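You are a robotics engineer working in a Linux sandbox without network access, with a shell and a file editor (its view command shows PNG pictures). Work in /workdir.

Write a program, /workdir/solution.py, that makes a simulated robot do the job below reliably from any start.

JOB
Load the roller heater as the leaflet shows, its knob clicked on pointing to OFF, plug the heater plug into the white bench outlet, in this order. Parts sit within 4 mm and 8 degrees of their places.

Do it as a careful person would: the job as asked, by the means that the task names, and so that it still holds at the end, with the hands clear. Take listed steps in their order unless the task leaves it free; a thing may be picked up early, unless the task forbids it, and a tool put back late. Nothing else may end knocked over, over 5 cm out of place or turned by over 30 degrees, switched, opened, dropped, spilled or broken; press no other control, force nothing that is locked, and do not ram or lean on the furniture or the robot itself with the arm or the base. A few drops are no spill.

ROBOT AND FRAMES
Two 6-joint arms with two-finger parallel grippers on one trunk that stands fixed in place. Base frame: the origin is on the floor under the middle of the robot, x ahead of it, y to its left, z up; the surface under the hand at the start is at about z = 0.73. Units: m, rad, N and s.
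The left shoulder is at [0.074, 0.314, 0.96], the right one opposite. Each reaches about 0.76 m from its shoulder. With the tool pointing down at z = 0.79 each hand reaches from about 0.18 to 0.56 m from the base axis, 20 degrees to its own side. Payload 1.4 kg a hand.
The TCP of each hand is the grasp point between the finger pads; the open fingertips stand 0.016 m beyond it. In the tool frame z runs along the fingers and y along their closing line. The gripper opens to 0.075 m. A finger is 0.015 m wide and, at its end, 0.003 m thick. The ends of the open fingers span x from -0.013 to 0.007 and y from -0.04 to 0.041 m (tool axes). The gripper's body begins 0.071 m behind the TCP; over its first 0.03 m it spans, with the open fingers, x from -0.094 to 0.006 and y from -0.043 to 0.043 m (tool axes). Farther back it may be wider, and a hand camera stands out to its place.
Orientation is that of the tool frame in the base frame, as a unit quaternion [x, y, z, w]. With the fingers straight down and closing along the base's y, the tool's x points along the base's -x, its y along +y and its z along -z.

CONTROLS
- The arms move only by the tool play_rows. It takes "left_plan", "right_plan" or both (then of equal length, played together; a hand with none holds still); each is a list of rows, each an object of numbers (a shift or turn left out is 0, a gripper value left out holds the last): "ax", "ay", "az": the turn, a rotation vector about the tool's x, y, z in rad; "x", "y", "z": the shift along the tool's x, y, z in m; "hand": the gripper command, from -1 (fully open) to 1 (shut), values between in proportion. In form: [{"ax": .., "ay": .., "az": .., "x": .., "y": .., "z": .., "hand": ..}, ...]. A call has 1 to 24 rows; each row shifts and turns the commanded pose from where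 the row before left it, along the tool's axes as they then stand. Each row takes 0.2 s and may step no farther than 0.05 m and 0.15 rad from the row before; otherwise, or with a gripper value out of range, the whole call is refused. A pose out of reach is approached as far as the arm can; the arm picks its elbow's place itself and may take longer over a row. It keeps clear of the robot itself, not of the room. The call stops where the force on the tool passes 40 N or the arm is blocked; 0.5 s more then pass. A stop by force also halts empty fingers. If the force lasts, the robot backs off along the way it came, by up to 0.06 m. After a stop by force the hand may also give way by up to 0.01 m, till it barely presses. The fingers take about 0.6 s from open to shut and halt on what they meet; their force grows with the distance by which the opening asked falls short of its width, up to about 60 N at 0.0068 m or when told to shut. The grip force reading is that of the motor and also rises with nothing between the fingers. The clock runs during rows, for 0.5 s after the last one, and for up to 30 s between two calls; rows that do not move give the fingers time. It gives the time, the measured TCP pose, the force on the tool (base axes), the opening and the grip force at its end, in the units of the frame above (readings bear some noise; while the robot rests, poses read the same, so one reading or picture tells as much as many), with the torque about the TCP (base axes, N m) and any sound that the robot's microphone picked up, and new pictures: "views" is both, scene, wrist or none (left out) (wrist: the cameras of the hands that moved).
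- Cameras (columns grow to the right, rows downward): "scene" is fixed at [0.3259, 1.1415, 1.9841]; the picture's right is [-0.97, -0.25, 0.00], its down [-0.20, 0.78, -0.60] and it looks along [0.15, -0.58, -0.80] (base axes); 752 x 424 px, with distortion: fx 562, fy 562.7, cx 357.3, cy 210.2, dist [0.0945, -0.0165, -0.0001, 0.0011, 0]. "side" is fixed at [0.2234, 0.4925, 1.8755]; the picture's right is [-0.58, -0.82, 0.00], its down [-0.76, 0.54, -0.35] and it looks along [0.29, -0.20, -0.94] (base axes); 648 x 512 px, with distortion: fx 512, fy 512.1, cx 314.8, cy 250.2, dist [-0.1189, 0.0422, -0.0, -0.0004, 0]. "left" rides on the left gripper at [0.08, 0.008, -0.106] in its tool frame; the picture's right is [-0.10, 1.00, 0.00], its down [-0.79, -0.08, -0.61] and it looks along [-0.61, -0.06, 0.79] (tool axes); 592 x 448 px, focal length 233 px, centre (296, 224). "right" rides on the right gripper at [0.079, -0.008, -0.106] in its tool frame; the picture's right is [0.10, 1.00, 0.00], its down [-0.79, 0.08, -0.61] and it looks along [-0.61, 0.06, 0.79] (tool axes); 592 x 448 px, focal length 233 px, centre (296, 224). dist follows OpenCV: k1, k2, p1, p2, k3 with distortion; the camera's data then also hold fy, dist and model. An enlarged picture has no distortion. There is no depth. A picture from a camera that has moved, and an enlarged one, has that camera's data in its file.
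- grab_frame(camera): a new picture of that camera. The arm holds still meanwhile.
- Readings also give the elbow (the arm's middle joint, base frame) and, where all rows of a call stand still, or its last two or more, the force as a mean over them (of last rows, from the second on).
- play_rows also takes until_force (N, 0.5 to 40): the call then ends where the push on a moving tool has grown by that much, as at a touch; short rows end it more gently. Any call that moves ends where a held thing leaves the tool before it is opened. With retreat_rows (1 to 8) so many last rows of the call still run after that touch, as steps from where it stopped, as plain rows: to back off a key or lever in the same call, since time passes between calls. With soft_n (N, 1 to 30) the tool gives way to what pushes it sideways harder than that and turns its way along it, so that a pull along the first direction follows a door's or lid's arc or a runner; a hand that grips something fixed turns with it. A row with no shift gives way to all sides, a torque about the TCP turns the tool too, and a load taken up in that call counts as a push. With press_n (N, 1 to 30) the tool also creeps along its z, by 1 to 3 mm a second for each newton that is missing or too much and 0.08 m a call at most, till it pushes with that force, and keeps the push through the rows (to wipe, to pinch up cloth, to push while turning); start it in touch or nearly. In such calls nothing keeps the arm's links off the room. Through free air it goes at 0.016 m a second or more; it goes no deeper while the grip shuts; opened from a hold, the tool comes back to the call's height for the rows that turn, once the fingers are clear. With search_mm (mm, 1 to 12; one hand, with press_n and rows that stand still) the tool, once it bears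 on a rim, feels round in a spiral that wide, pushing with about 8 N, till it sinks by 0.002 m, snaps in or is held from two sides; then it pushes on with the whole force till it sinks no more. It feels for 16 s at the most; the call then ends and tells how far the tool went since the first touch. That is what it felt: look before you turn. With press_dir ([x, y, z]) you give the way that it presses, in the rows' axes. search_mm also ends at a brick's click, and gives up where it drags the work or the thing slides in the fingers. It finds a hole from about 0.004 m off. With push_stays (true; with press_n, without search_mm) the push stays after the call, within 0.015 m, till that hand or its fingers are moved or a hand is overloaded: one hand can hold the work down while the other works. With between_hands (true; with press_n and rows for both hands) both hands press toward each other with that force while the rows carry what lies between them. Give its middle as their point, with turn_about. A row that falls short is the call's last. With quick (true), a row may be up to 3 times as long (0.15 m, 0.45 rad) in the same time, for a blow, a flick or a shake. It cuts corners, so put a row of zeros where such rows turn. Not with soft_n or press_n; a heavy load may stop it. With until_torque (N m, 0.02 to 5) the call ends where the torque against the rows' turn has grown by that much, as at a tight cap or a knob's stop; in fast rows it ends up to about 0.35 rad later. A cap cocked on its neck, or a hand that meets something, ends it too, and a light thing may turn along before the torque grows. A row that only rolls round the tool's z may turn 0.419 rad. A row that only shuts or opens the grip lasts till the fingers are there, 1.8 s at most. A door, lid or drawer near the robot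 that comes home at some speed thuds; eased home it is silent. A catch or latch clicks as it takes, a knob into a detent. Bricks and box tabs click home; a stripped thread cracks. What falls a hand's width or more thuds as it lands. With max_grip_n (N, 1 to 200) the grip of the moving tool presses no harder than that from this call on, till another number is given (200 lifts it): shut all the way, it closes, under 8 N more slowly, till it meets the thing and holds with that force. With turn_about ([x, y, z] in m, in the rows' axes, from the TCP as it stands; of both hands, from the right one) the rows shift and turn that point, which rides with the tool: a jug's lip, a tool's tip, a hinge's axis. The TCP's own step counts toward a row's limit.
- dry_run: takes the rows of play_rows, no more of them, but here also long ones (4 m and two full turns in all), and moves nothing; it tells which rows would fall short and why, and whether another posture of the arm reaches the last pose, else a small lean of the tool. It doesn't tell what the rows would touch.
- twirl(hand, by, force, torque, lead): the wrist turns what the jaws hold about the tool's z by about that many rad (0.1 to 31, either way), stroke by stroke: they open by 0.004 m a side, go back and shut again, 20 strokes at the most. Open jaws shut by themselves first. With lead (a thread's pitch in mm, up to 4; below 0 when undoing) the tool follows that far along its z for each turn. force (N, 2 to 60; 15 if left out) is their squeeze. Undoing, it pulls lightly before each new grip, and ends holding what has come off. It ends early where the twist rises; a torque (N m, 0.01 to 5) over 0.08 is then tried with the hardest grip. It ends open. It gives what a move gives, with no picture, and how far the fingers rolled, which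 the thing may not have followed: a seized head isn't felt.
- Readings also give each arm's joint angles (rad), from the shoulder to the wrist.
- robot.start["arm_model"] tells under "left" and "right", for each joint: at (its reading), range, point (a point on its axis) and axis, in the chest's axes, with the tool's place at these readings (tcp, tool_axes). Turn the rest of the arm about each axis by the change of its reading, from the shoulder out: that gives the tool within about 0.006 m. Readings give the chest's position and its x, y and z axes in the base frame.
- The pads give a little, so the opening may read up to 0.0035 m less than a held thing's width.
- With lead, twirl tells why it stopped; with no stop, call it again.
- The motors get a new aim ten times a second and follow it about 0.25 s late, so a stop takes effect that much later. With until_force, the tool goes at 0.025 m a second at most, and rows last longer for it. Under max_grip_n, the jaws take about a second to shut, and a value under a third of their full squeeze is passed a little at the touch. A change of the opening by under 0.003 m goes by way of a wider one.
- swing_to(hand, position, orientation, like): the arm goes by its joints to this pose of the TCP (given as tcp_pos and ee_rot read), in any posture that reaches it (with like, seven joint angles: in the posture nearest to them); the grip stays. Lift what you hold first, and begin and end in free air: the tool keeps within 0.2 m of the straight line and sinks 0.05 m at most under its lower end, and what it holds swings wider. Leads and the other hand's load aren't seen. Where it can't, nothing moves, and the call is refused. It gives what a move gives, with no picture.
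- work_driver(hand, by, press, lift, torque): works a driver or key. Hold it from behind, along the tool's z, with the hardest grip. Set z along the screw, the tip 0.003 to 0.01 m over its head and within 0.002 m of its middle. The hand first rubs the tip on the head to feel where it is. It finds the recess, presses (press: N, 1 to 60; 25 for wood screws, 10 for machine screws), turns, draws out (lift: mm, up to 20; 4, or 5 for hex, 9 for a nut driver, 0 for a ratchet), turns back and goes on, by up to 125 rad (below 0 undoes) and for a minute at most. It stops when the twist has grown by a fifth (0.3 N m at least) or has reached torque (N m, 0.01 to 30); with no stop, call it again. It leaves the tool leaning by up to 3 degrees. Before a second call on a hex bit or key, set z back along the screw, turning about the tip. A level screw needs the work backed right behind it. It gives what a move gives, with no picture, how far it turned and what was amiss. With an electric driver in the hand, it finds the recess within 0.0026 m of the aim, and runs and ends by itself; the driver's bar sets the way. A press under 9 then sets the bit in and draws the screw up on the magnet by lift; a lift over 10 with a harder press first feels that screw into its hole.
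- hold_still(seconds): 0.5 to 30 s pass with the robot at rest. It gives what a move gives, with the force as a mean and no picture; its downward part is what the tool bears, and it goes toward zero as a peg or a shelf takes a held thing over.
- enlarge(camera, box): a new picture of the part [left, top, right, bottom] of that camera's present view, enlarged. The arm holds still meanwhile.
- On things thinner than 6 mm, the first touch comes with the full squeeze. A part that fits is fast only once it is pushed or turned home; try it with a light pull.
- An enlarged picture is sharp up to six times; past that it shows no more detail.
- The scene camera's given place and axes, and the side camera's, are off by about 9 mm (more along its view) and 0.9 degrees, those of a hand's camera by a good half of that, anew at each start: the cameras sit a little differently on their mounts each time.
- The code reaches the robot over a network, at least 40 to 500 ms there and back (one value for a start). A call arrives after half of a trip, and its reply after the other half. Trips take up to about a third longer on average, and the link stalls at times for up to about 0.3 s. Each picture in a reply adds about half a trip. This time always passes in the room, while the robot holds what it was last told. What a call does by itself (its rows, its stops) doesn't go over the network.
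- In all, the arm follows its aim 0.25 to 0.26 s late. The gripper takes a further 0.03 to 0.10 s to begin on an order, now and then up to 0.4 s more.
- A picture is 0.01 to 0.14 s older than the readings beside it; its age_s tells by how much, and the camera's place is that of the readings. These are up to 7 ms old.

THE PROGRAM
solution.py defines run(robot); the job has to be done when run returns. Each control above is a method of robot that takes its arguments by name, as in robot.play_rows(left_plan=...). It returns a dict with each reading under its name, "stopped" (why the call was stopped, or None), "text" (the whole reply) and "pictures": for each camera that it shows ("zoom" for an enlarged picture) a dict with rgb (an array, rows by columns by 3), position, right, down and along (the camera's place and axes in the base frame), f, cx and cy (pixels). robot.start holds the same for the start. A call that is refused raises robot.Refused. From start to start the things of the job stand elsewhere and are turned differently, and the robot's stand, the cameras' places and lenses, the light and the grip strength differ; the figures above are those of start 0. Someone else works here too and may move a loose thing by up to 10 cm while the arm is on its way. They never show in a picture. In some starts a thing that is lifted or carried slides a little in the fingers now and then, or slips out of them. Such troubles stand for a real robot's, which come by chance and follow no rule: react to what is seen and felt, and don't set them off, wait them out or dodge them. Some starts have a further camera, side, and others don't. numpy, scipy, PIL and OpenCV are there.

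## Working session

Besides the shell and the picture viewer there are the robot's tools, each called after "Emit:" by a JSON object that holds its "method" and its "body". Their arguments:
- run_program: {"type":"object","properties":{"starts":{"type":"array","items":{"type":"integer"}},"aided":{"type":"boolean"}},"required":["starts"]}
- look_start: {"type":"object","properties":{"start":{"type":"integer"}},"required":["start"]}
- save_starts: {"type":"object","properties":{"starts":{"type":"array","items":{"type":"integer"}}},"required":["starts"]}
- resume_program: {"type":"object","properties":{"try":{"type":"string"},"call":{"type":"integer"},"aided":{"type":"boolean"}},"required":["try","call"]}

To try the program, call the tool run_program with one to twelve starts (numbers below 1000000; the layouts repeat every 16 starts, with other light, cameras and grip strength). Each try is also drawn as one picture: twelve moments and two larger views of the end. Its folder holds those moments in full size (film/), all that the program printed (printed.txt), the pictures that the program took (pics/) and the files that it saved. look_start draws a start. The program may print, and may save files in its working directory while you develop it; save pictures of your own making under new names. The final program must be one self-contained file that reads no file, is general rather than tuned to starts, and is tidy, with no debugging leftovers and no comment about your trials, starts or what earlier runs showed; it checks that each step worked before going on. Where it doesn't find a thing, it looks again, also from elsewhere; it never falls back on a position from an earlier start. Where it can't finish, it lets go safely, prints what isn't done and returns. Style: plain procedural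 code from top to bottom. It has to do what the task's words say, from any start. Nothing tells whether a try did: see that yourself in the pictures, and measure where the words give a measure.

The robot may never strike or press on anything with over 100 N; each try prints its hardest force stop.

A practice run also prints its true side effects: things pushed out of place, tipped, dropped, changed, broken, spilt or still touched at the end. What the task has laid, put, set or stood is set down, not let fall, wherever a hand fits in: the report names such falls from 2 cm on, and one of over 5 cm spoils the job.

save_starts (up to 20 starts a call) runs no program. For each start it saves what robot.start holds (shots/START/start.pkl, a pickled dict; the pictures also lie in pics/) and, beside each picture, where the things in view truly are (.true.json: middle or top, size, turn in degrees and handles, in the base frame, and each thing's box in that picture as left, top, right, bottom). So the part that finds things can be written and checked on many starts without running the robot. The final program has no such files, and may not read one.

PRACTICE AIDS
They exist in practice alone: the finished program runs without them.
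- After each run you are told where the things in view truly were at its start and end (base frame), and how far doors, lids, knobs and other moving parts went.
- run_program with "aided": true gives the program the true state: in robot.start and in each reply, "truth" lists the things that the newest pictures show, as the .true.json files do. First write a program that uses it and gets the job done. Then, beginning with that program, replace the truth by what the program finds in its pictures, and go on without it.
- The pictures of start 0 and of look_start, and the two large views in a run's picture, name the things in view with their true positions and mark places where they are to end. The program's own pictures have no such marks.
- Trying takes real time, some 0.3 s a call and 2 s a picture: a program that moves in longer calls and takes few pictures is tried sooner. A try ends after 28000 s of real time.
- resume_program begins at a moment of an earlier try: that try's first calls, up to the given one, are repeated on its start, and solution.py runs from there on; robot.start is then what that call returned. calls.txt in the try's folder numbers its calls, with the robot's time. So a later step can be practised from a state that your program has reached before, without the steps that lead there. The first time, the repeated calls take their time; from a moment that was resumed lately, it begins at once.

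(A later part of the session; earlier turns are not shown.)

```bash
cd /workdir; cat src/60_handle.py src/70_jobs.py src/90_run.py
```

```text
# ---------------------------------------------------------------- taking and putting

GRIP_FORCE = 35
PRESSES = {"knob": (7, 9, 13, 9, 17), "plug": (6, 16, 18, 22, 26, 30)}
HOVER_Z = BENCH_Z + 0.1


def aligned(kind, pose, like):
    """Of a thing's symmetric poses, the one nearest to another."""
    poses = pose @ symmetries_of(kind)
    return poses[np.linalg.norm(change_to(poses, like), axis=1).argmin()]


def hover_over(hand, tool, rise=0.045):
    return raised(hand, tool, max(tool[2, 3] + rise, HOVER_Z))


def approach(robot, hand, thing, goal):
    """Hover over a thing and see where exactly it is. Gives the grasp that serves for its goal, or None."""
    kind = thing["kind"]
    for _ in range(4):
        planned = thing["pose"]
        grasp = best_grasp(hand, thing, planned, goal)
        note("approach", hand, kind, planned[:3, 3] * 1e3, grasp["rating"], np.arccos(-grasp.get("tool", AXES)[2, 2]) / DEGREE)  #DBG
        if (np.isinf(grasp["rating"]) or not park(robot, other(hand))
                or not travel(robot, hand, hover_over(hand, grasp["tool"]), grasp["gap"])):
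            break
        view = look(robot, hand)
        thing["quality"] = 0.0
        notice(view)
        pose, share = fit_on_bench(view, kind, thing["pose"], but=thing)
        if share < 0.7:
            pose, share = max((pose, share), fit_on_bench(view, kind, thing["pose"], 0.007, thing, widely=True),
                              key=lambda fit: fit[1])
        dump("hover", view=view, pose=pose, kind=kind)  #DBG
        note("hover", share, (pose - planned)[:3, 3] * 1e3)  #DBG
        if share < 0.5 or not any(thing is known for known in WORLD["things"]):
            forget(thing)
            break
        pose, offset = aligned(kind, pose, planned), inverse(planned) @ grasp["tool"]
        thing["pose"] = grounded(kind, pose)
        if (np.linalg.norm((pose - planned)[:2, 3]) < 0.012
                and np.isfinite(rating(hand, (thing["pose"] @ offset)[None], grasp["gap"], obstacles(but=thing))[0])):
            return dict(grasp, tool=pose @ offset)
    return None


def take(robot, hand, thing, goal=None):
    """Pick a thing up so that it can be put at its goal. Tells whether the hand holds it."""
    grasp = approach(robot, hand, thing, goal)
    if grasp is None:
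        return False
    tool, tight = grasp["tool"], grasp["gap"] - grasp["width"] < 0.01
    ready = settle(robot, hand, shifted(tool, 0.025 * UP), 0.001) if tight else move(robot, hand, hover_over(hand, tool, 0.03))
    if ready and settle(robot, hand, tool, 0.001 if tight else 0.002):
        held = grip(robot, hand, GRIP_FORCE)
        note("grip", held * 1e3, grasp["width"] * 1e3, change_to(tool_of(hand), tool) * 1e3)  #DBG
        if abs(held - grasp["width"] + 0.001) < 0.004:
            missed = carried(inverse(tool_of(hand)), tool[:3, 3]) * [1, 0, 1]
            thing.update(state="held", offset=shifted(inverse(grasp["hold"]), missed), width=held)
            ARMS[hand]["load"] = thing
            return True
        set_gap(robot, hand, grasp["gap"])
    move(robot, hand, hover_over(hand, tool))
    return False


def fit_in_hand(view, thing, offset, search=0.005, enough=0.75):
    return fit_thing(view, thing["kind"], view["tool"] @ offset, [0.004, 0.002, 0.004, 0.03, 0.08, 0.03], search, thing,
                     view["tool"][:3, :3], enough)


def seek_in_hand(view, thing):
    """Fit the held thing from many guesses of how it may have swung or slid between the pads."""
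    pinch, axis = pose_at((0, 0, 0.007)), thing["offset"][:3, 2]
    across = unit(np.cross(AXES[1], axis))
    guesses = [pinch @ pose_at(turn=swing * AXES[1]) @ pose_at(slide * axis, tilt * across) @ inverse(pinch) @ thing["offset"]
               for swing, tilt, slide in zip(*combinations(np.arange(-3, 4) * 0.25, np.arange(-3, 4) * 0.16, (-0.008, 0, 0.008)))]
    fits = sorted((fit_in_hand(view, thing, guess, enough=0) for guess in guesses), key=lambda fit: -fit[1])
    return max((fit_in_hand(view, thing, inverse(view["tool"]) @ pose, 0.003, 0) for pose, _ in fits[:8]), key=lambda fit: fit[1])


def look_at_load(robot, hand, radius=None, around=None):
    """See how the held thing sits in the fingers. Gives the picture, or None if the thing isn't there."""
    thing = ARMS[hand]["load"]
    if thing is None:
        return None
    if radius and around is None:
        around = middle_of(dict(thing, pose=tool_of(hand) @ thing["offset"]))
    view = look(robot, hand, around if radius else None, radius)
    enough = 0.3 if thing["kind"] == "cover" else 0.5
    pose, share = fit_in_hand(view, thing, thing["offset"])
    if share < enough + 0.05:
        note("seek in hand", share)  #DBG
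        whole = look(robot, hand) if radius else view
        sought, met = seek_in_hand(whole, thing)
        dump("seek", view=whole, pose=sought, kind=thing["kind"])  #DBG
        if met > max(share, enough) + 0.1:
            pose, share = fit_in_hand(view, thing, inverse(whole["tool"]) @ sought, 0.003, 0)
    dump("load", view=view, pose=pose, kind=thing["kind"])  #DBG
    note("load", share, change_to(inverse(view["tool"]) @ pose, thing["offset"]) * 1e3, ARMS[hand]["gap"] * 1e3)  #DBG
    if share < enough or ARMS[hand]["load"] is None:
        return None
    thing.update(pose=pose, offset=inverse(view["tool"]) @ pose)
    return view


def heater_in(view):
    """The heater's pose as this picture shows it, in which the arm's errors of the moment cancel, or None."""
    pose, share = fit_or_seek(view, heater_edges, WORLD["heater"], [0.003] * 3 + [0.005] * 3, 0.004, posts(), enough=0.65)
    note("heater", share, change_to(pose, WORLD["heater"]) * 1e3)  #DBG
    return pose if share > 0.35 else WORLD["heater"]


def tool_for(hand, goal):
    """The best tool pose that has the held thing at a goal, or None."""
    thing = ARMS[hand]["load"]
    if thing is None:
        return None
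    tools = goal @ symmetries_of(thing["kind"]) @ inverse(thing["offset"])
    rated = rating(hand, tools, min(ARMS[hand]["gap"] + LEAVING_SLACK, OPEN_GAP), obstacles(),
                   lift_for(thing["kind"], goal), least=-0.0015)
    note("tool_for", rated.max())  #DBG
    return tools[rated.argmax()] if np.isfinite(rated.max()) else None


def let_go(robot, hand, pose, slack=LEAVING_SLACK):
    """Open the fingers on the held thing, which then rests at this pose, and lift the hand off it."""
    arm = ARMS[hand]
    if arm["load"] is not None:
        arm["load"].update(pose=pose, state="loose", quality=0.0, missed=0)
        arm["load"] = None
    play(robot, hand, [arm["command"]] * 2, arm["gap"] + slack + 0.002)
    move(robot, hand, hover_over(hand, tool_of(hand)))


def set_down(robot, hand, spot, even_blind=False):
    """Put the held thing on a free spot of the bench. Tells whether it is there."""
    thing = ARMS[hand]["load"]
    for rise in (0.07, None):
        tool = tool_for(hand, spot)
        if tool is None or rise and not (travel(robot, hand, hover_over(hand, tool, rise))
                                         and (look_at_load(robot, hand) or even_blind)):
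            return False
    spot = tool @ thing["offset"]
    if not (travel(robot, hand, hover_over(hand, tool, 0.07)) and settle(robot, hand, shifted(tool, 0.01 * UP), 0.004)):
        return False
    move(robot, hand, shifted(tool, -0.003 * UP), 0.04)
    note("set down", change_to(tool_of(hand), tool) * 1e3, ARMS[hand]["force"])  #DBG
    let_go(robot, hand, pose_at((*spot[:2, 3], BENCH_Z), yaw_of(spot) * UP) if upright(spot) else spot)
    return True


def slide_down(robot, hand, tool, entry):
    """Lower the load to a pose. Tells whether it went in, rather than coming to rest on an edge."""
    for height in (entry - 0.014, -0.001):
        move(robot, hand, shifted(tool, height * UP), 0.05)
        note("lower", height, change_to(tool_of(hand), tool) * 1e3, ARMS[hand]["force"])  #DBG
        short = (tool_of(hand) - tool)[2, 3] - height
        if short > 0.009:
            return False
    if short > 0.003:
        move(robot, hand, shifted(tool, -(short + 0.001) * UP), 0.05)
    return True


def pressing(hand, force):
    """The command that makes the soft joints press the load down where it is, as straight as the wrist allows."""
    bends = bends_at(hand, true_joints(hand, tool_of(hand)), ARMS[hand]["load"]["offset"])
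    down = -force * bends[:, 2]
    sideways = np.linalg.solve(bends[3:5, :2], np.clip(down[3:5], -WRIST_BEND, WRIST_BEND) - down[3:5])
    return chain(hand, joints_for(hand, ARMS[hand]["read"]) + down + bends[:, :2] @ sideways)[0]


def bend_to(robot, hand, command, **options):
    """Take the command to a pose with all joints alike, so that the push keeps its direction."""
    start, goal = joints_for(hand, np.array([ARMS[hand]["command"], command]))
    steps = np.linspace(start, goal, 2 + int(np.abs(goal - start).sum() / 0.07))[1:]
    play(robot, hand, chain(hand, steps)[0], leash=1.0, **options)


def feel_in(robot, hand, tool, entry):
    """Dip the load toward a close fit, each time where that is likeliest to be, till it sinks in."""
    arm = ARMS[hand]
    shifts = np.transpose(combinations(*[np.arange(-0.003, 0.0031, 0.00025)] * 2, [0]))
    chances = np.exp(-0.5 * (shifts ** 2).sum(1) / 0.0011 ** 2)
    for attempt in range(14):
        aim = shifted(tool, shifts[chances.argmax()] + (entry - 0.011) * UP)
        way = [shifted(aim, 0.018 * UP)[None], aim[None]]
        if follow(robot, hand, way[not attempt:], 0.04)["stopped"] or arm["load"] is None:
            break
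        landed = (tool_of(hand) - tool)[:3, 3]
        note("feel", shifts[chances.argmax(), :2] * 1e3, change_to(tool_of(hand), tool) * 1e3, arm["force"])  #DBG
        if landed[2] < entry - 0.0025:
            return True
        arm["lag"][:2] += 0.5 * (shifts[chances.argmax()] - landed)[:2]
        chances *= 1 - 0.85 * np.exp(-0.5 * ((shifts - landed)[:, :2] ** 2).sum(1) / 0.0007 ** 2)
    return False


def click_in(robot, hand, tool, entry):
    """Feel the load into a close fit and press it down, ever harder, till it clicks. Tells whether it did."""
    arm = ARMS[hand]
    WORLD["clicked"] = False
    WORLD["aim"] = tool  #DBG
    dump("aim", tool=tool)  #DBG
    if not feel_in(robot, hand, tool, entry):
        return False
    for force in PRESSES[arm["load"]["kind"]]:
        if arm["load"] is None or WORLD["clicked"]:
            break
        if force < 10:
            bend_to(robot, hand, pressing(hand, force))
        else:
            bend_to(robot, hand, pressing(hand, force + 8), until_force=force)
        note("pushed", force, change_to(tool_of(hand), tool) * 1e3, arm["force"])  #DBG
        bend_to(robot, hand, shifted(arm["read"], 0.001 * UP))
    return WORLD["clicked"]


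def put_on_heater(robot, hand, seat):
    """Lower the held thing onto its seat on the heater. Tells whether it sits there."""
    thing = ARMS[hand]["load"]
    kind, goal = thing["kind"], WORLD["heater"] @ seat
    above = lift_for(kind, goal) * UP
    for _ in range(4):
        tool = tool_for(hand, goal)
        if tool is None or not travel(robot, hand, shifted(tool, above)):
            return False
        seat = inverse(WORLD["heater"]) @ aligned(kind, goal, tool @ thing["offset"])
        view = look_at_load(robot, hand, None if kind == "cover" else 0.08, goal[:3, 3] + above)
        if view is None:
            return False
        tool = heater_in(view) @ seat @ inverse(thing["offset"])
        if not settle(robot, hand, shifted(tool, (ENTRY[kind] + 0.005) * UP)) or ARMS[hand]["load"] is None:
            continue
        if (click_in if kind == "knob" else slide_down)(robot, hand, tool, ENTRY[kind]):
            let_go(robot, hand, WORLD["heater"] @ seat, 0.012 if kind in ("knob", "cover") else LEAVING_SLACK)
            return sits(robot, hand, thing, seat)
        move(robot, hand, shifted(tool, above))
    return False


def sits(robot, hand, thing, seat):
    """Look whether a thing sits on its seat, if need be from other sides too, and if so mark it as placed."""
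    kind = thing["kind"]
    middle, radius = middle_of(dict(thing, pose=WORLD["heater"] @ seat)), 0.3 if kind == "cover" else 0.09
    for swing in (None, 25, -25):
        view = look(robot, hand, middle, radius) if swing is None else look_from(robot, hand, middle, swing, 40, 0.22, 0, radius)
        if view is None:
            continue
        goal = heater_in(view) @ seat
        pose, share = fit_thing(view, kind, goal, [0.002, 0.002, 0.004, 0.03, 0.03, 0.1], 0.004, thing)
        dump("sits", view=view, pose=pose, kind=kind)  #DBG
        note("sits", share, change_to(pose, goal) * 1e3)  #DBG
        miss = change_to(aligned(kind, pose, goal), goal)
        if share > 0.5 and np.linalg.norm(miss[:3]) < 0.0032 and np.linalg.norm(miss[3:]) < 6 * DEGREE:
            thing["state"] = "placed"
            return True
        if share > 0.5:
            thing["pose"] = pose
    return False


# ---------------------------------------------------------------- loading the heater

RELAY_COST = 1.5


def free_spots(thing, hand, resting):
    """Poses in which a thing rests so on the bench with room round it, those handiest for this hand first."""
    kind = thing["kind"]
    near = (0.42, 0.3) if hand == "left" else (0.42, 0.05)
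    turns = (np.arange(-90, 90, 15) if kind == "cover" else [0] if upright(resting) and kind != "knob"
             else np.arange(0, 360, 45))
    x, y, turn = combinations(np.arange(-0.2, -0.03, 0.02), np.arange(-0.42, 0.37, 0.02), turns)
    places = WORLD["heater"] @ tool_pose(np.c_[x, y, 0 * x], turn * DEGREE, np.pi)
    blocks = [(*found[:6], 2.0) for found in obstacles(but=thing)]
    room = clearance(shifted(places @ resting, UP), points_of(kind), blocks)
    order = np.argsort(np.linalg.norm(places[:, :2, 3] - near, axis=1) - 8 * room)
    spots = []
    for place in places[order[room[order] > 0.015]]:
        if len(spots) < 6 * len(turns) and all(np.linalg.norm(place - spot) > 0.05 for spot in spots):
            spots.append(place)
    return [place @ resting for place in spots]


def onward_rating(thing, spot, goal):
    """How well a thing can be taken on from a spot; one that lies there has to be stood up first."""
    if thing["kind"] == "plug":
        return best_grasp("right", thing, spot)["rating"]
    standing = pose_at((*middle_of(dict(thing, pose=spot))[:2], BENCH_Z))
    return best_grasp("left", thing, spot, goal if upright(spot) else standing)["rating"]


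def best_relay(thing, goal):
    """The rating, hand and spot for moving a thing to where it can be taken on to its goal."""
    best, start = (-np.inf, None, None), thing["pose"]
    tables = {hand: takings(hand, thing, start, all_grasps(thing["kind"], start)) for hand in ARMS}
    for resting in resting_poses(thing["kind"])[:2 if upright(start) else 3]:
        for hand, table in tables.items():
            for spot in free_spots(thing, hand, resting) if len(table["rating"]) else []:
                score = best_of(hand, thing, table, spot)["rating"]
                if score > best[0] + 0.3:
                    best = max(best, (min(score, onward_rating(thing, spot, goal)), hand, spot), key=lambda option: option[0])
                if best[0] > min(table["rating"].max() - 1, -2):
                    break
        if best[0] > -8:
            break
    return best


def relay(robot, thing, goal, direct=-np.inf):
    """Move a thing to a handier spot, if that beats this rating of the direct way. Tells whether that was tried."""
    score, hand, spot = best_relay(thing, goal)
    note("relay", score, hand, None if spot is None else (spot[:3, 3], spot[:3, 2]))  #DBG
    if score - RELAY_COST <= direct:
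        return False
    if take(robot, hand, thing, spot) and not set_down(robot, hand, spot):
        put_away(robot, hand)
    return True


def put_away(robot, hand):
    """Set down whatever the hand holds on a free spot. Tells whether the hand is empty."""
    thing, tries = ARMS[hand]["load"], 3
    for resting in [] if thing is None else resting_poses(thing["kind"]):
        for spot in free_spots(thing, hand, resting):
            if tries and tool_for(hand, spot) is not None:
                tries -= 1
                set_down(robot, hand, spot, even_blind=not tries)
    return ARMS[hand]["load"] is None


def hands_free_and_found(robot, kind):
    """Empty the hands and look again for what has been lost. Tells whether a thing of this kind is at hand."""
    if not all([put_away(robot, hand) for hand in ARMS]):
        return False
    if WORLD["lost"] is not None or not things_of(kind, "loose"):
        search(robot)
    return bool(things_of(kind, "loose"))


def fetch_from_behind(robot):
    """Bring forward the rollers that would be hard to reach over the loaded heater."""
    loaded = [block(WORLD["heater"], PLATE_X - 0.01, PLATE_Y - 0.008, 0, BENCH_Z + SEAT_Z["large"] + ROUND["large"][1])]
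    for thing in [thing for kind in ROWS for thing in things_of(kind, "loose")]:
        if carried(inverse(WORLD["heater"]), thing["pose"][:3, 3])[0] > 0:
            WORLD["unexplored"] = loaded
            score = max(best_grasp(hand, thing, thing["pose"])["rating"] for hand in ARMS)
            WORLD["unexplored"] = []
            note("behind", thing["kind"], thing["pose"][:3, 3], score)  #DBG
            if score < -2 and hands_free_and_found(robot, thing["kind"]):
                relay(robot, thing, WORLD["heater"] @ pose_at((ROWS[thing["kind"]]["x"], 0, SEAT_Z[thing["kind"]])))


def load_part(robot, kind, x, y):
    """Bring a thing of this kind to its seat on the heater. Tells whether that worked."""
    seat = pose_at((x, y, SEAT_Z[kind]))
    goal = WORLD["heater"] @ seat
    for attempt in range(9):
        if not hands_free_and_found(robot, kind):
            return False
        loose = sorted(things_of(kind, "loose"), key=lambda thing: np.linalg.norm(middle_of(thing)[:2] - (0.4, 0.3)))
        loose = [thing for thing in loose if np.linalg.norm((thing["pose"] - goal)[:2, 3]) < 0.02] or loose
        score, thing = -np.inf, loose[0]
        for candidate in loose:
            score, thing = max((score, thing), (best_grasp("left", candidate, candidate["pose"], goal)["rating"], candidate),
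                               key=lambda option: option[0])
            if score > -2:
                break
        note("load_part", kind, score)  #DBG
        direct = -np.inf if attempt == 3 else score
        if direct < -2.5 and relay(robot, thing, goal, direct):
            continue
        if take(robot, "left", thing, goal) and put_on_heater(robot, "left", seat):
            return True
    return False


# ---------------------------------------------------------------- the job

def work(robot, steps):
    """Do the steps in their order, taking each off the list once it is done."""
    if not survey(robot):
        return
    for _ in range(3):
        fetch_from_behind(robot)
    while steps:
        kind, *place = steps[0]
        if not (plug_in(robot) if kind == "plug" else load_part(robot, kind, *place)):
            return
        steps.pop(0)
        dump("state")  #DBG


def run(robot):
    steps = PEGS + [("knob", *SHAFT), ("pot", *WELL), ("cover", 0, 0), ("plug",)]
    begin(robot.start)
    try:
        work(robot, steps)
    except robot.Refused as refusal:
        print("The robot refused a call:", refusal)
    for hand in ARMS:
        if not put_away(robot, hand):
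            print(f"The {hand} hand found no place for what it holds.")
        park(robot, hand)
    names = [f"{kind} roller" if kind in ROWS else kind for kind, *_ in steps]
    print("Not in place: " + ", ".join(names) if names else "The heater is loaded and plugged in.")
```

```bash
cd /workdir; cat src/42_find.py src/44_things.py src/45_survey.py
```

```text
# ---------------------------------------------------------------- finding the loose things

def colours_of(view):
    """Masks of the colours in a picture, judged against the bench's, and its brightness."""
    if "colours" not in view:
        logs = np.log(view["image"] + 2) - np.log(bench_colour(view) + 2).astype(np.float32)
        red, blue, light = logs[..., 0] - logs[..., 1], logs[..., 2] - logs[..., 1], logs[..., 1]
        grey = (red > 0.13) & (red < 0.6) & (blue > -0.2) & (blue < 0.28)
        masks = {"large": (red > 0.38) & (blue > 0.28) & (blue > 0.58 * red),
                 "medium": (red > 0.55) & (blue > 0.1) & (blue < 0.58 * red),
                 "small": (red < 0.2) & (blue > 0.18), "bench": (np.abs(red) < 0.13) & (np.abs(blue) < 0.1),
                 "white": grey & (light > 0.1), "black": grey & (light < -0.25) | (light < -0.9) & (blue < 0.3),
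                 "light": light, "seen": view["mask"] == 0}
        view["colours"] = {name: mask.astype(np.float32) for name, mask in masks.items()}
    return view["colours"]


def flat_colours(view, grid, *names):
    pixels = project(view, grid).astype(np.float32)
    return [sample(colours_of(view)[name], pixels, outside=0) for name in names]


def bench_grid(view, height, cell, reach=0.42):
    """A level grid over the part of the bench that is near the camera."""
    eye = view["pose"][:2, 3]
    return level_grid(np.maximum(eye - reach, (0.18, -0.45)), np.minimum(eye + reach, (0.92, 0.92)),
                      BENCH_Z + height, cell)


def well_seen(view, points, fineness=1.7):
    """Which points the camera sees from near enough and steeply enough to tell what stands there."""
    sight = points - view["pose"][:3, 3]
    distance = np.linalg.norm(sight, axis=-1)
    return (distance < 0.45) & (-sight[..., 2] > fineness * distance ** 2) & (-sight[..., 2] > 0.2 * distance)


def patches_in(mask, grid):
    """The rectangles round the patches of a mask on a grid: middle, long side as a vector, and short side."""
    cell, found = grid[1, 0, 0] - grid[0, 0, 0], []
    for outline in cv2.findContours(mask.astype(np.uint8), cv2.RETR_EXTERNAL, cv2.CHAIN_APPROX_NONE)[0]:
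        corners = cv2.boxPoints(cv2.minAreaRect(outline))[:, ::-1] * cell + grid[0, 0, :2]
        short, long = sorted(np.diff(corners[:3], axis=0), key=np.linalg.norm)
        found.append((corners.mean(0), long, np.linalg.norm(short)))
    return found


def standing_rollers(view):
    """Kinds and rough poses of rollers, by the white dot in a coloured top."""
    cell = 0.002
    grid = bench_grid(view, ROUND["large"][1], cell)
    light, seen, *masks = flat_colours(view, grid, "light", "seen", *ROWS)
    dot = averaged(light, disc(0.003, cell)) - averaged(light, disc(0.01, cell, 0.006))
    dot = np.clip(dot / 0.3, 0, 1) + 0.1 * dot
    dot *= (averaged(seen, disc(0.01, cell)) > 0.9) & well_seen(view, grid)
    scores = np.array([dot * averaged(mask, disc(ROUND[kind][0] - 0.002, cell, 0.0065))
                       for kind, mask in zip(ROWS, masks)])
    return [(list(ROWS)[scores[:, i, j].argmax()], pose_at((*grid[i, j, :2], BENCH_Z)))
            for i, j in peaks(scores.max(0), 0.4, 0.02 / cell)]


def fallen_rollers(view):
    """Rough poses of rollers that lie on the bench, where an end is in sight to tell the top by its white dot."""
    cell, eye = 0.002, view["pose"][:3, 3]
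    hiding = posts() + [(*carried(cover["pose"], (0, y, 0))[:2], HANDLE[0] + 0.002, cover["pose"][2, 3] + 2 * COVER[2],
                         cover["pose"][2, 3] + HANDLE_Z + HANDLE[2])
                        for cover in things_of("cover") for y in np.linspace(-HANDLE[1], HANDLE[1], 9)]
    found = []
    for kind in ROWS:
        radius, height = ROUND[kind]
        grid = bench_grid(view, radius, cell)
        mask = (flat_colours(view, grid, kind)[0] > 0.5) & well_seen(view, grid)
        mask[mask] = ~behind_posts(grid[mask], eye, [(x, y, wide + 0.003, foot, top) for x, y, wide, foot, top in hiding])
        for middle, long, short in patches_in(mask, grid):
            if not (height - 0.008 < np.linalg.norm(long) < height + 2.5 * radius and 1.5 * radius < short < 3.3 * radius):
                continue
            long = long * np.sign(long @ (eye[:2] - middle))
            place = pose_at((*middle, BENCH_Z), np.arctan2(-long[1], -long[0]) * UP)
            pose = fit_on_bench(view, kind, place @ resting_poses(kind)[-1], 0.006)[0]
            end = carried(pose, height * UP)
            if unit(eye - end) @ pose[:3, 2] > 0.25:
                dot, rim = (np.median(flat_colours(view, carried(pose, ring(height * UP, size, 12)[:, :3]), "light"))
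                            for size in (0.0015, radius - 0.003))
                found.append((kind, pose if dot > rim + 0.35 else pose @ pose_at(height * UP, (np.pi, 0, 0))))
    return found


def standing_pots(view):
    """Rough poses of the pot, by its round white label."""
    cell = 0.002
    grid = bench_grid(view, ROUND["pot"][1], cell)
    white, seen = flat_colours(view, grid, "white", "seen")
    score = averaged(white, disc(0.016, cell)) - 1.5 * averaged(white, disc(0.024, cell, 0.018))
    score *= (averaged(seen, disc(0.022, cell)) > 0.95) & well_seen(view, grid)
    return [("pot", pose_at((*grid[cell][:2], BENCH_Z))) for cell in peaks(score, 0.45, 0.03 / cell)]


def pointer_yaw(view, pose):
    """Where the white line on the top of a knob points, and how much brighter than the rest of it it is."""
    angles, radii = np.meshgrid(np.arange(0, 360, 3) * DEGREE, np.linspace(0.005, 0.0115, 5), indexing="ij")
    points = np.stack([radii * np.cos(angles), radii * np.sin(angles), 0 * radii + ROUND["knob"][1]], -1)
    light = flat_colours(view, carried(pose, points.reshape(-1, 3)), "light")[0].reshape(radii.shape).mean(1)
    light = sum(np.roll(light, k) for k in range(-2, 3)) / 5
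    return angles[light.argmax(), 0], light.max() - np.median(light)


def dark_lumps(view, height, radius):
    """Places on the bench where something black of this size stands."""
    cell = 0.002
    grid = bench_grid(view, height, cell)
    top, seen = flat_colours(view, grid, "black", "seen")
    lump = np.minimum(top, flat_colours(view, grid - (height - 0.002) * UP, "black")[0])
    score = averaged(top + lump, disc(radius, cell)) / 2 - 1.5 * averaged(lump, disc(radius + 0.014, cell, radius + 0.006))
    score *= (averaged(seen, disc(radius + 0.008, cell)) > 0.95) & well_seen(view, grid)
    return [pose_at((*grid[cell][:2], BENCH_Z)) for cell in peaks(score, 0.45, 0.03 / cell)]


def standing_knobs(view):
    found = []
    for pose in dark_lumps(view, ROUND["knob"][1], 0.014):
        yaw, contrast = pointer_yaw(view, pose)
        if contrast > 0.4:
            found.append(("knob", pose @ pose_at(turn=yaw * UP)))
    return found


def lying_plugs(view):
    """Rough poses of the plug, round pin up, by its black body between the cord and the bright pins."""
    found = []
    for lump in dark_lumps(view, 2 * PLUG[0], 0.012):
        trials = np.array([lump @ pose_at(turn=yaw * UP) @ resting_poses("plug")[0] for yaw in np.arange(0, 360, 5) * DEGREE])
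        cord = [(0, 0, 2 * PLUG[2] + z) for z in np.linspace(0.004, 0.02, 5)]
        pins = [(*pin, -z) for pin in [ROUND_PIN] + BLADES for z in np.linspace(0.003, 0.015, 4)]
        black = flat_colours(view, carried(trials, cord), "black")[0].mean(1)
        metal = 1 - sum(flat_colours(view, carried(trials, pins), "black", "bench")).mean(1)
        found.append(("plug", trials[(black + 2 * metal).argmax()]))
    return found


def covers(view):
    """Rough poses of the cover, by its pink handle."""
    grid = bench_grid(view, HANDLE_Z, 0.002, 0.5)
    pink = (flat_colours(view, grid, "medium")[0] > 0.5) & well_seen(view, grid, 1.0)
    return [("cover", pose_at((*middle, BENCH_Z), np.arctan2(-long[0], long[1]) * UP))
            for middle, long, short in patches_in(pink, grid) if 0.06 < np.linalg.norm(long) < 0.125 and 0.01 < short < 0.07]


def outlets(view):
    """Rough poses of the outlet, by three dark holes in a white plate."""
    cell = 0.001
    rough = bench_grid(view, OUTLET_Z, 0.004)
    white = averaged(flat_colours(view, rough, "white")[0], disc(0.036, 0.004)) * well_seen(view, rough)
    found = []
    for middle in [rough[place] for place in peaks(white, 0.8, 15)[:6]]:
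        grid = level_grid(middle - 0.04, middle + 0.04, middle[2], cell)
        light = flat_colours(view, grid, "light")[0]
        dark = np.clip(averaged(light, disc(0.005, cell, 0.0035)) - averaged(light, disc(0.0015, cell)), -1, 0.5)
        trials = [pose_at(turn=yaw * UP) for yaw in np.arange(0, 360, 6) * DEGREE]
        scores = np.array([np.min([np.roll(dark, -np.round(carried(trial, (*hole, 0))[:2] / cell).astype(int), (0, 1))
                                   for hole in [ROUND_PIN] + BLADES], 0)[15:-15, 15:-15] for trial in trials])
        for k in np.argsort(-scores.max((1, 2)))[:1]:
            if scores[k].max() > 0.05:
                place = grid[15:, 15:][np.unravel_index(scores[k].argmax(), scores[k].shape)]
                found += [("outlet", shifted(trials[(k + third * 20) % 60], place)) for third in range(3)]
    return found


def posts(but=None):
    """The upright round things, as far as they hide others."""
    return [(*thing["pose"][:2, 3], ROUND[thing["kind"]][0], thing["pose"][2, 3],
             thing["pose"][2, 3] + ROUND[thing["kind"]][1])
            for thing in WORLD["things"] if thing is not but and thing["kind"] in ROUND and upright(thing["pose"])
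            and thing["state"] != "held"]


def fit_thing(view, kind, pose, spread, search=0.004, but=None, axes=AXES, enough=0.75):
    """Fit a thing's edges from a pose that is off by about search. Gives the pose and the share of edges met."""
    return fit_or_seek(view, model_of(kind), pose, spread, search, posts(but), axes, enough)


# ---------------------------------------------------------------- the list of things
# A thing has a kind, a pose, a state ("loose", "held" or "placed") and the quality of its last sighting.

def blocks_of(thing):
    kind, pose = thing["kind"], thing["pose"]
    if kind == "cover":
        return [block(pose, COVER[0], COVER[1], 0, pose[2, 3] + 2 * COVER[2]),
                block(pose, HANDLE[0], HANDLE[1], 0, pose[2, 3] + HANDLE_Z + HANDLE[2])]
    if kind == "outlet":
        return [block(pose, 0, 0, OUTLET_BASE, pose[2, 3] - 0.008), block(pose, OUTLET_PLATE, OUTLET_PLATE, 0, pose[2, 3])]
    radius, (low, high) = girth_of(kind), carried(pose, [(0, 0, z) for z in span_of(kind)])
    axis = pose_at((low + high) / 2, np.arctan2(*(high - low)[1::-1]) * UP)
    top = max(low[2], high[2]) + radius * np.hypot(*pose[:2, 2])
    cord = [block(axis, 0.03, 0, 0.006, BENCH_Z + 0.016, (0.06, 0))] if kind == "plug" and not upright(pose) else []
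    return [block(axis, np.hypot(*(high - low)[:2]) / 2, 0, radius, top)] + cord


def girth_of(kind):
    return ROUND[kind][0] if kind in ROUND else {"plug": PLUG[0] + 0.002, "cover": COVER[0], "outlet": OUTLET_BASE}[kind]


def span_of(kind):
    return (0, ROUND[kind][1]) if kind in ROUND else {"plug": (-PIN_LENGTH, 2 * PLUG[2]), "cover": (0, 2 * HANDLE_Z),
                                                     "outlet": (0, 0)}[kind]


def points_of(kind):
    """Points on the outside of a thing, in its frame."""
    if kind == "cover":
        x, y, z = combinations(np.linspace(-1, 1, 11), np.linspace(-1, 1, 15), (0, 2))
        return (np.c_[x, y, z] * COVER)[np.maximum(np.abs(x), np.abs(y)) > 0.99]
    return np.vstack([ring([0, 0, z], girth_of(kind), 10)[:, :3] for z in np.linspace(*span_of(kind), 3)])


def middle_of(thing):
    return carried(thing["pose"], (0, 0, sum(span_of(thing["kind"])) / 2))


def things_of(kind, *states):
    return [thing for thing in WORLD["things"] if thing["kind"] == kind and (not states or thing["state"] in states)]


def forget(thing):
    WORLD["things"] = [kept for kept in WORLD["things"] if kept is not thing]
    WORLD["lost"] = middle_of(thing)


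def note_fall(hand):
    """The hand's load has slipped out: it has to be found again, and so has all that it may have knocked."""
    place = tool_of(hand)[:3, 3]
    for thing in WORLD["things"]:
        near = np.linalg.norm((middle_of(thing) - place)[:2]) < 0.15
        if thing is ARMS[hand]["load"] or near and thing["state"] == "loose" and thing["kind"] in ROUND:
            forget(thing)
    WORLD["lost"], ARMS[hand]["load"] = place, None


def fit_on_bench(view, kind, pose, search=0.004, but=None, widely=False):
    """Fit a thing that rests on the bench as it does in this pose; widely, allowing for an arm that is far off."""
    turn = 1e-4 if upright(pose) and (kind in ROWS or kind == "pot") else 0.2
    height, tilt, enough = (search, 0.02, 0.75) if widely else (0.002, 0.005, 0)
    return fit_thing(view, kind, pose, [search, search, height, tilt, tilt, turn], search, but, enough=enough)


def grounded(kind, pose):
    """The pose of a thing on the bench without the error in height that the camera's posture has put into it."""
    resting = min(resting_poses(kind), key=lambda resting: np.linalg.norm((resting - pose)[2, :3] * [1, 1, 10]))
    error = pose[2, 3] - resting[2, 3] - BENCH_Z
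    return shifted(pose, -error * UP) if abs(error) < 0.012 else pose


def notice(view):
    """Bring the list of things up to date by a picture."""
    for old in WORLD["things"]:
        old["missed"] += bool(well_seen(view, middle_of(old)) & in_sight(view, middle_of(old)))
    add_sightings(view, [standing_rollers, standing_pots, standing_knobs, lying_plugs, covers, outlets])


def add_sightings(view, detectors):
    sightings = []
    for detect in detectors:
        for kind, pose in detect(view):
            if distances(pose[None, :3, 3] * [1, 1, 0] + (BENCH_Z + 0.03) * UP, heater_blocks())[0] < 0:
                continue
            thing = {"kind": kind, "pose": pose, "state": "loose"}
            known = next((old for old in WORLD["things"] if overlap(old, thing)), None)
            pose, share = fit_on_bench(view, kind, pose, 0.012 if kind == "cover" else 0.004, known)
            thing["pose"] = pose if kind == "outlet" else grounded(kind, pose)
            thing["quality"] = share / np.linalg.norm(middle_of(thing) - view["pose"][:3, 3]) ** 0.5
            if share > 0.55:
                sightings.append(thing)
    for new in sorted(sightings, key=lambda thing: thing["quality"]):
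        rivals = [old for old in WORLD["things"] if overlap(old, new)]
        same = [old for old in rivals if old["kind"] == new["kind"]]
        if any(old["state"] != "loose" for old in rivals):
            continue
        if same:
            moved = np.linalg.norm(middle_of(new) - middle_of(same[0])) > 0.01
            same[0].update(new if moved or new["quality"] > same[0]["quality"] else {}, missed=0)
        elif all(new["quality"] > old["quality"] or old["missed"] > 1 for old in rivals):
            WORLD["things"] = [old for old in WORLD["things"] if not overlap(old, new)] + [dict(new, missed=0)]
    for kind, count in COUNTS.items():
        while len(things_of(kind)) > count:
            forget(max(things_of(kind, "loose"), key=lambda thing: (thing["missed"], -thing["quality"])))


def overlap(one, two):
    apart = np.linalg.norm((middle_of(one) - middle_of(two))[:2])
    return "held" not in (one["state"], two["state"]) and apart < 0.8 * (girth_of(one["kind"]) + girth_of(two["kind"]))


def missing():
    return [kind for kind, count in COUNTS.items() if len(things_of(kind)) < count]


def viewpoint(hand, target, swing, slant, distance, roll=0.0):
    """A tool pose in reach whose camera sees the target above the fingers, by slant off straight down.

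    Swing turns the line of sight away from the one that leads out from the shoulder.
    """
    heading = azimuth(hand, target) + swing
    for more in np.arange(0, 50, 4) * DEGREE:
        sight = tool_pose((0, 0, 0), heading, slant + max(more - 12 * DEGREE, 0))[:3, 2]
        pose = tool_pose((0, 0, 0), heading, slant + more - 18 * DEGREE, roll)
        for extra in (0, 0.03, 0.06):
            trial = shifted(pose, target - (distance + extra) * sight - carried(pose, ARMS[hand]["mount"][:3, 3]))
            if joint_room(hand, trial) > 0.04 and clearance(trial, hand_points(hand, OPEN_GAP), obstacles()) > 0.022:
                return trial
    return None


def look_from(robot, hand, target, swing, slant, distance, roll=0.0, radius=None):
    """Take the hand to a viewpoint and give its picture, or None."""
    pose = viewpoint(hand, np.asarray(target, float), swing * DEGREE, slant * DEGREE, distance, roll * DEGREE)
    if pose is None or not park(robot, other(hand)) or not travel(robot, hand, pose):
        return None
    return look(robot, hand, target if radius else None, radius)


def calibrate_fingers(robot, hand):
    """Find the fingertips against the wall, which tells how the camera sits on its mount."""
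    side = 1 if hand == "left" else -1
    for heading, pitch in ((-15, 70), (0, 62), (-35, 75), (25, 66), (0, 85)):
        goal = tool_pose((0.48, 0.2 * side, 1.05), heading * side * DEGREE, pitch * DEGREE)
        if travel(robot, hand, goal, OPEN_GAP):
            tips = fingertips_in(look(robot, hand, tool_of(hand)[:3, 3], 0.06), ARMS[hand]["gap"])
            if tips is not None:
                ARMS[hand]["fingertips"].append(tips)
                adjust_calibration(2)
                return True
    return False


def find_heater(robot):
    """Look over the bench with the left hand till the heater is found."""
    for x, y, slant in ((0.55, 0.3, 30), (0.55, 0.1, 35), (0.55, 0.5, 35), (0.65, 0.3, 45), (0.4, 0.3, 20)):
        view = look_from(robot, "left", (x, y, BENCH_Z), 0, slant, 0.38)
        rough = None if view is None else heater_roughly(view)
        if rough is not None:
            WORLD["heater"] = rough
            if sight_heater(view, coarse=True):
                adjust_calibration()
                return True
    return False


def calibrate_arm(robot, hand, looks, needed):
    """Look at the heater from several sides and solve for the arm's errors. Gives the pictures."""
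    views, unused = [], []
    sightings = ARMS[hand]["sightings"]
    for swing, slant, distance, roll in looks:
        if len(sightings) >= needed:
            break
        middle = carried(WORLD["heater"], (0, -0.03, PLATE_Z))
        view = look_from(robot, hand, middle, swing, slant, distance, roll, 0.14 if hand == "right" else None)
        if view is None:
            continue
        views.append(view)
        if not (len(sightings) >= 3 and sight_heater(view) or sight_heater(view, coarse=True)):
            unused.append(view)
            continue
        adjust_calibration(2)
        unused = [old for old in unused if not sight_heater(recalibrated(old), coarse=True)]
    adjust_calibration(2)
    return views


HEATER_LOOKS = {"left": [(25, 30, 0.3, 0), (50, 35, 0.26, -10), (20, 55, 0.24, 25), (0, 25, 0.22, 0),
                         (-20, 55, 0.24, -25), (-50, 35, 0.26, 10), (-20, 35, 0.42, -20), (0, 65, 0.3, 0),
                         (30, 45, 0.34, 15), (-30, 45, 0.3, 0), (0, 40, 0.28, 20)],
                "right": [(0, 45, 0.42, 0), (25, 50, 0.36, 10), (0, 62, 0.32, 30), (-25, 55, 0.36, -15),
                          (10, 70, 0.42, 0), (-12, 48, 0.38, 15), (15, 58, 0.34, -20), (0, 52, 0.3, 0)]}
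BENCH_LOOKS = {"left": [(0.68, 0.7, 48, 0.26), (0.46, 0.66, 15, 0.33), (0.46, 0.45, 15, 0.3), (0.34, 0.33, 8, 0.3),
                        (0.8, 0.33, 55, 0.24), (0.79, 0.08, 55, 0.24), (0.38, 0.08, 10, 0.33)],
               "right": [(0.33, 0.02, 10, 0.33), (0.66, -0.02, 45, 0.26), (0.7, -0.22, 45, 0.26), (0.42, -0.22, 8, 0.33)]}


def survey(robot):
    """Calibrate both arms and find everything on the bench. Tells whether that worked."""
    if not (park(robot, "left") and calibrate_fingers(robot, "right") and park(robot, "right")
            and calibrate_fingers(robot, "left") and find_heater(robot)):
        return False
    views = []
    for hand in ARMS:
        views += calibrate_arm(robot, hand, HEATER_LOOKS[hand], 9 if hand == "left" else 5)
        views += [look_from(robot, hand, (x, y, BENCH_Z + 0.03), 0, slant, distance)
                  for x, y, slant, distance in BENCH_LOOKS[hand]]
    for view in filter(None, views):
        notice(recalibrated(view))
    dump("survey", views=views)  #DBG
    if min(len(arm["sightings"]) for arm in ARMS.values()) < 3:
        return False
    WORLD["lost"] = None
    search(robot)
    dump("world")  #DBG
    return True


def search(robot):
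    """Look for what is missing: first near where it was lost, then all over the bench from several sides."""
    near = WORLD["lost"]
    looks = [(hand, (x, y), swing, slant + more, distance) for swing, more in ((25, 5), (-25, 5), (0, -8))
             for hand in ARMS for x, y, slant, distance in BENCH_LOOKS[hand][::-1]]
    if near is not None:
        hand = "left" if near[1] > -0.05 else "right"
        looks = [(hand, near[:2], swing, 25, 0.28) for swing in (0, 40, -40)] + looks
    for hand, place, swing, slant, distance in looks:
        if not missing():
            break
        note("search", missing(), hand, place, swing)  #DBG
        WORLD["unexplored"] = UNEXPLORED
        view = look_from(robot, hand, (*place, BENCH_Z + 0.03), swing, slant, distance)
        if view is not None:
            notice(view)
            if missing() and (near is not None or swing <= 0):
                add_sightings(view, [fallen_rollers])
            dump("search", view=view)  #DBG
    WORLD.update(unexplored=[], lost=None)
    return not missing()
```

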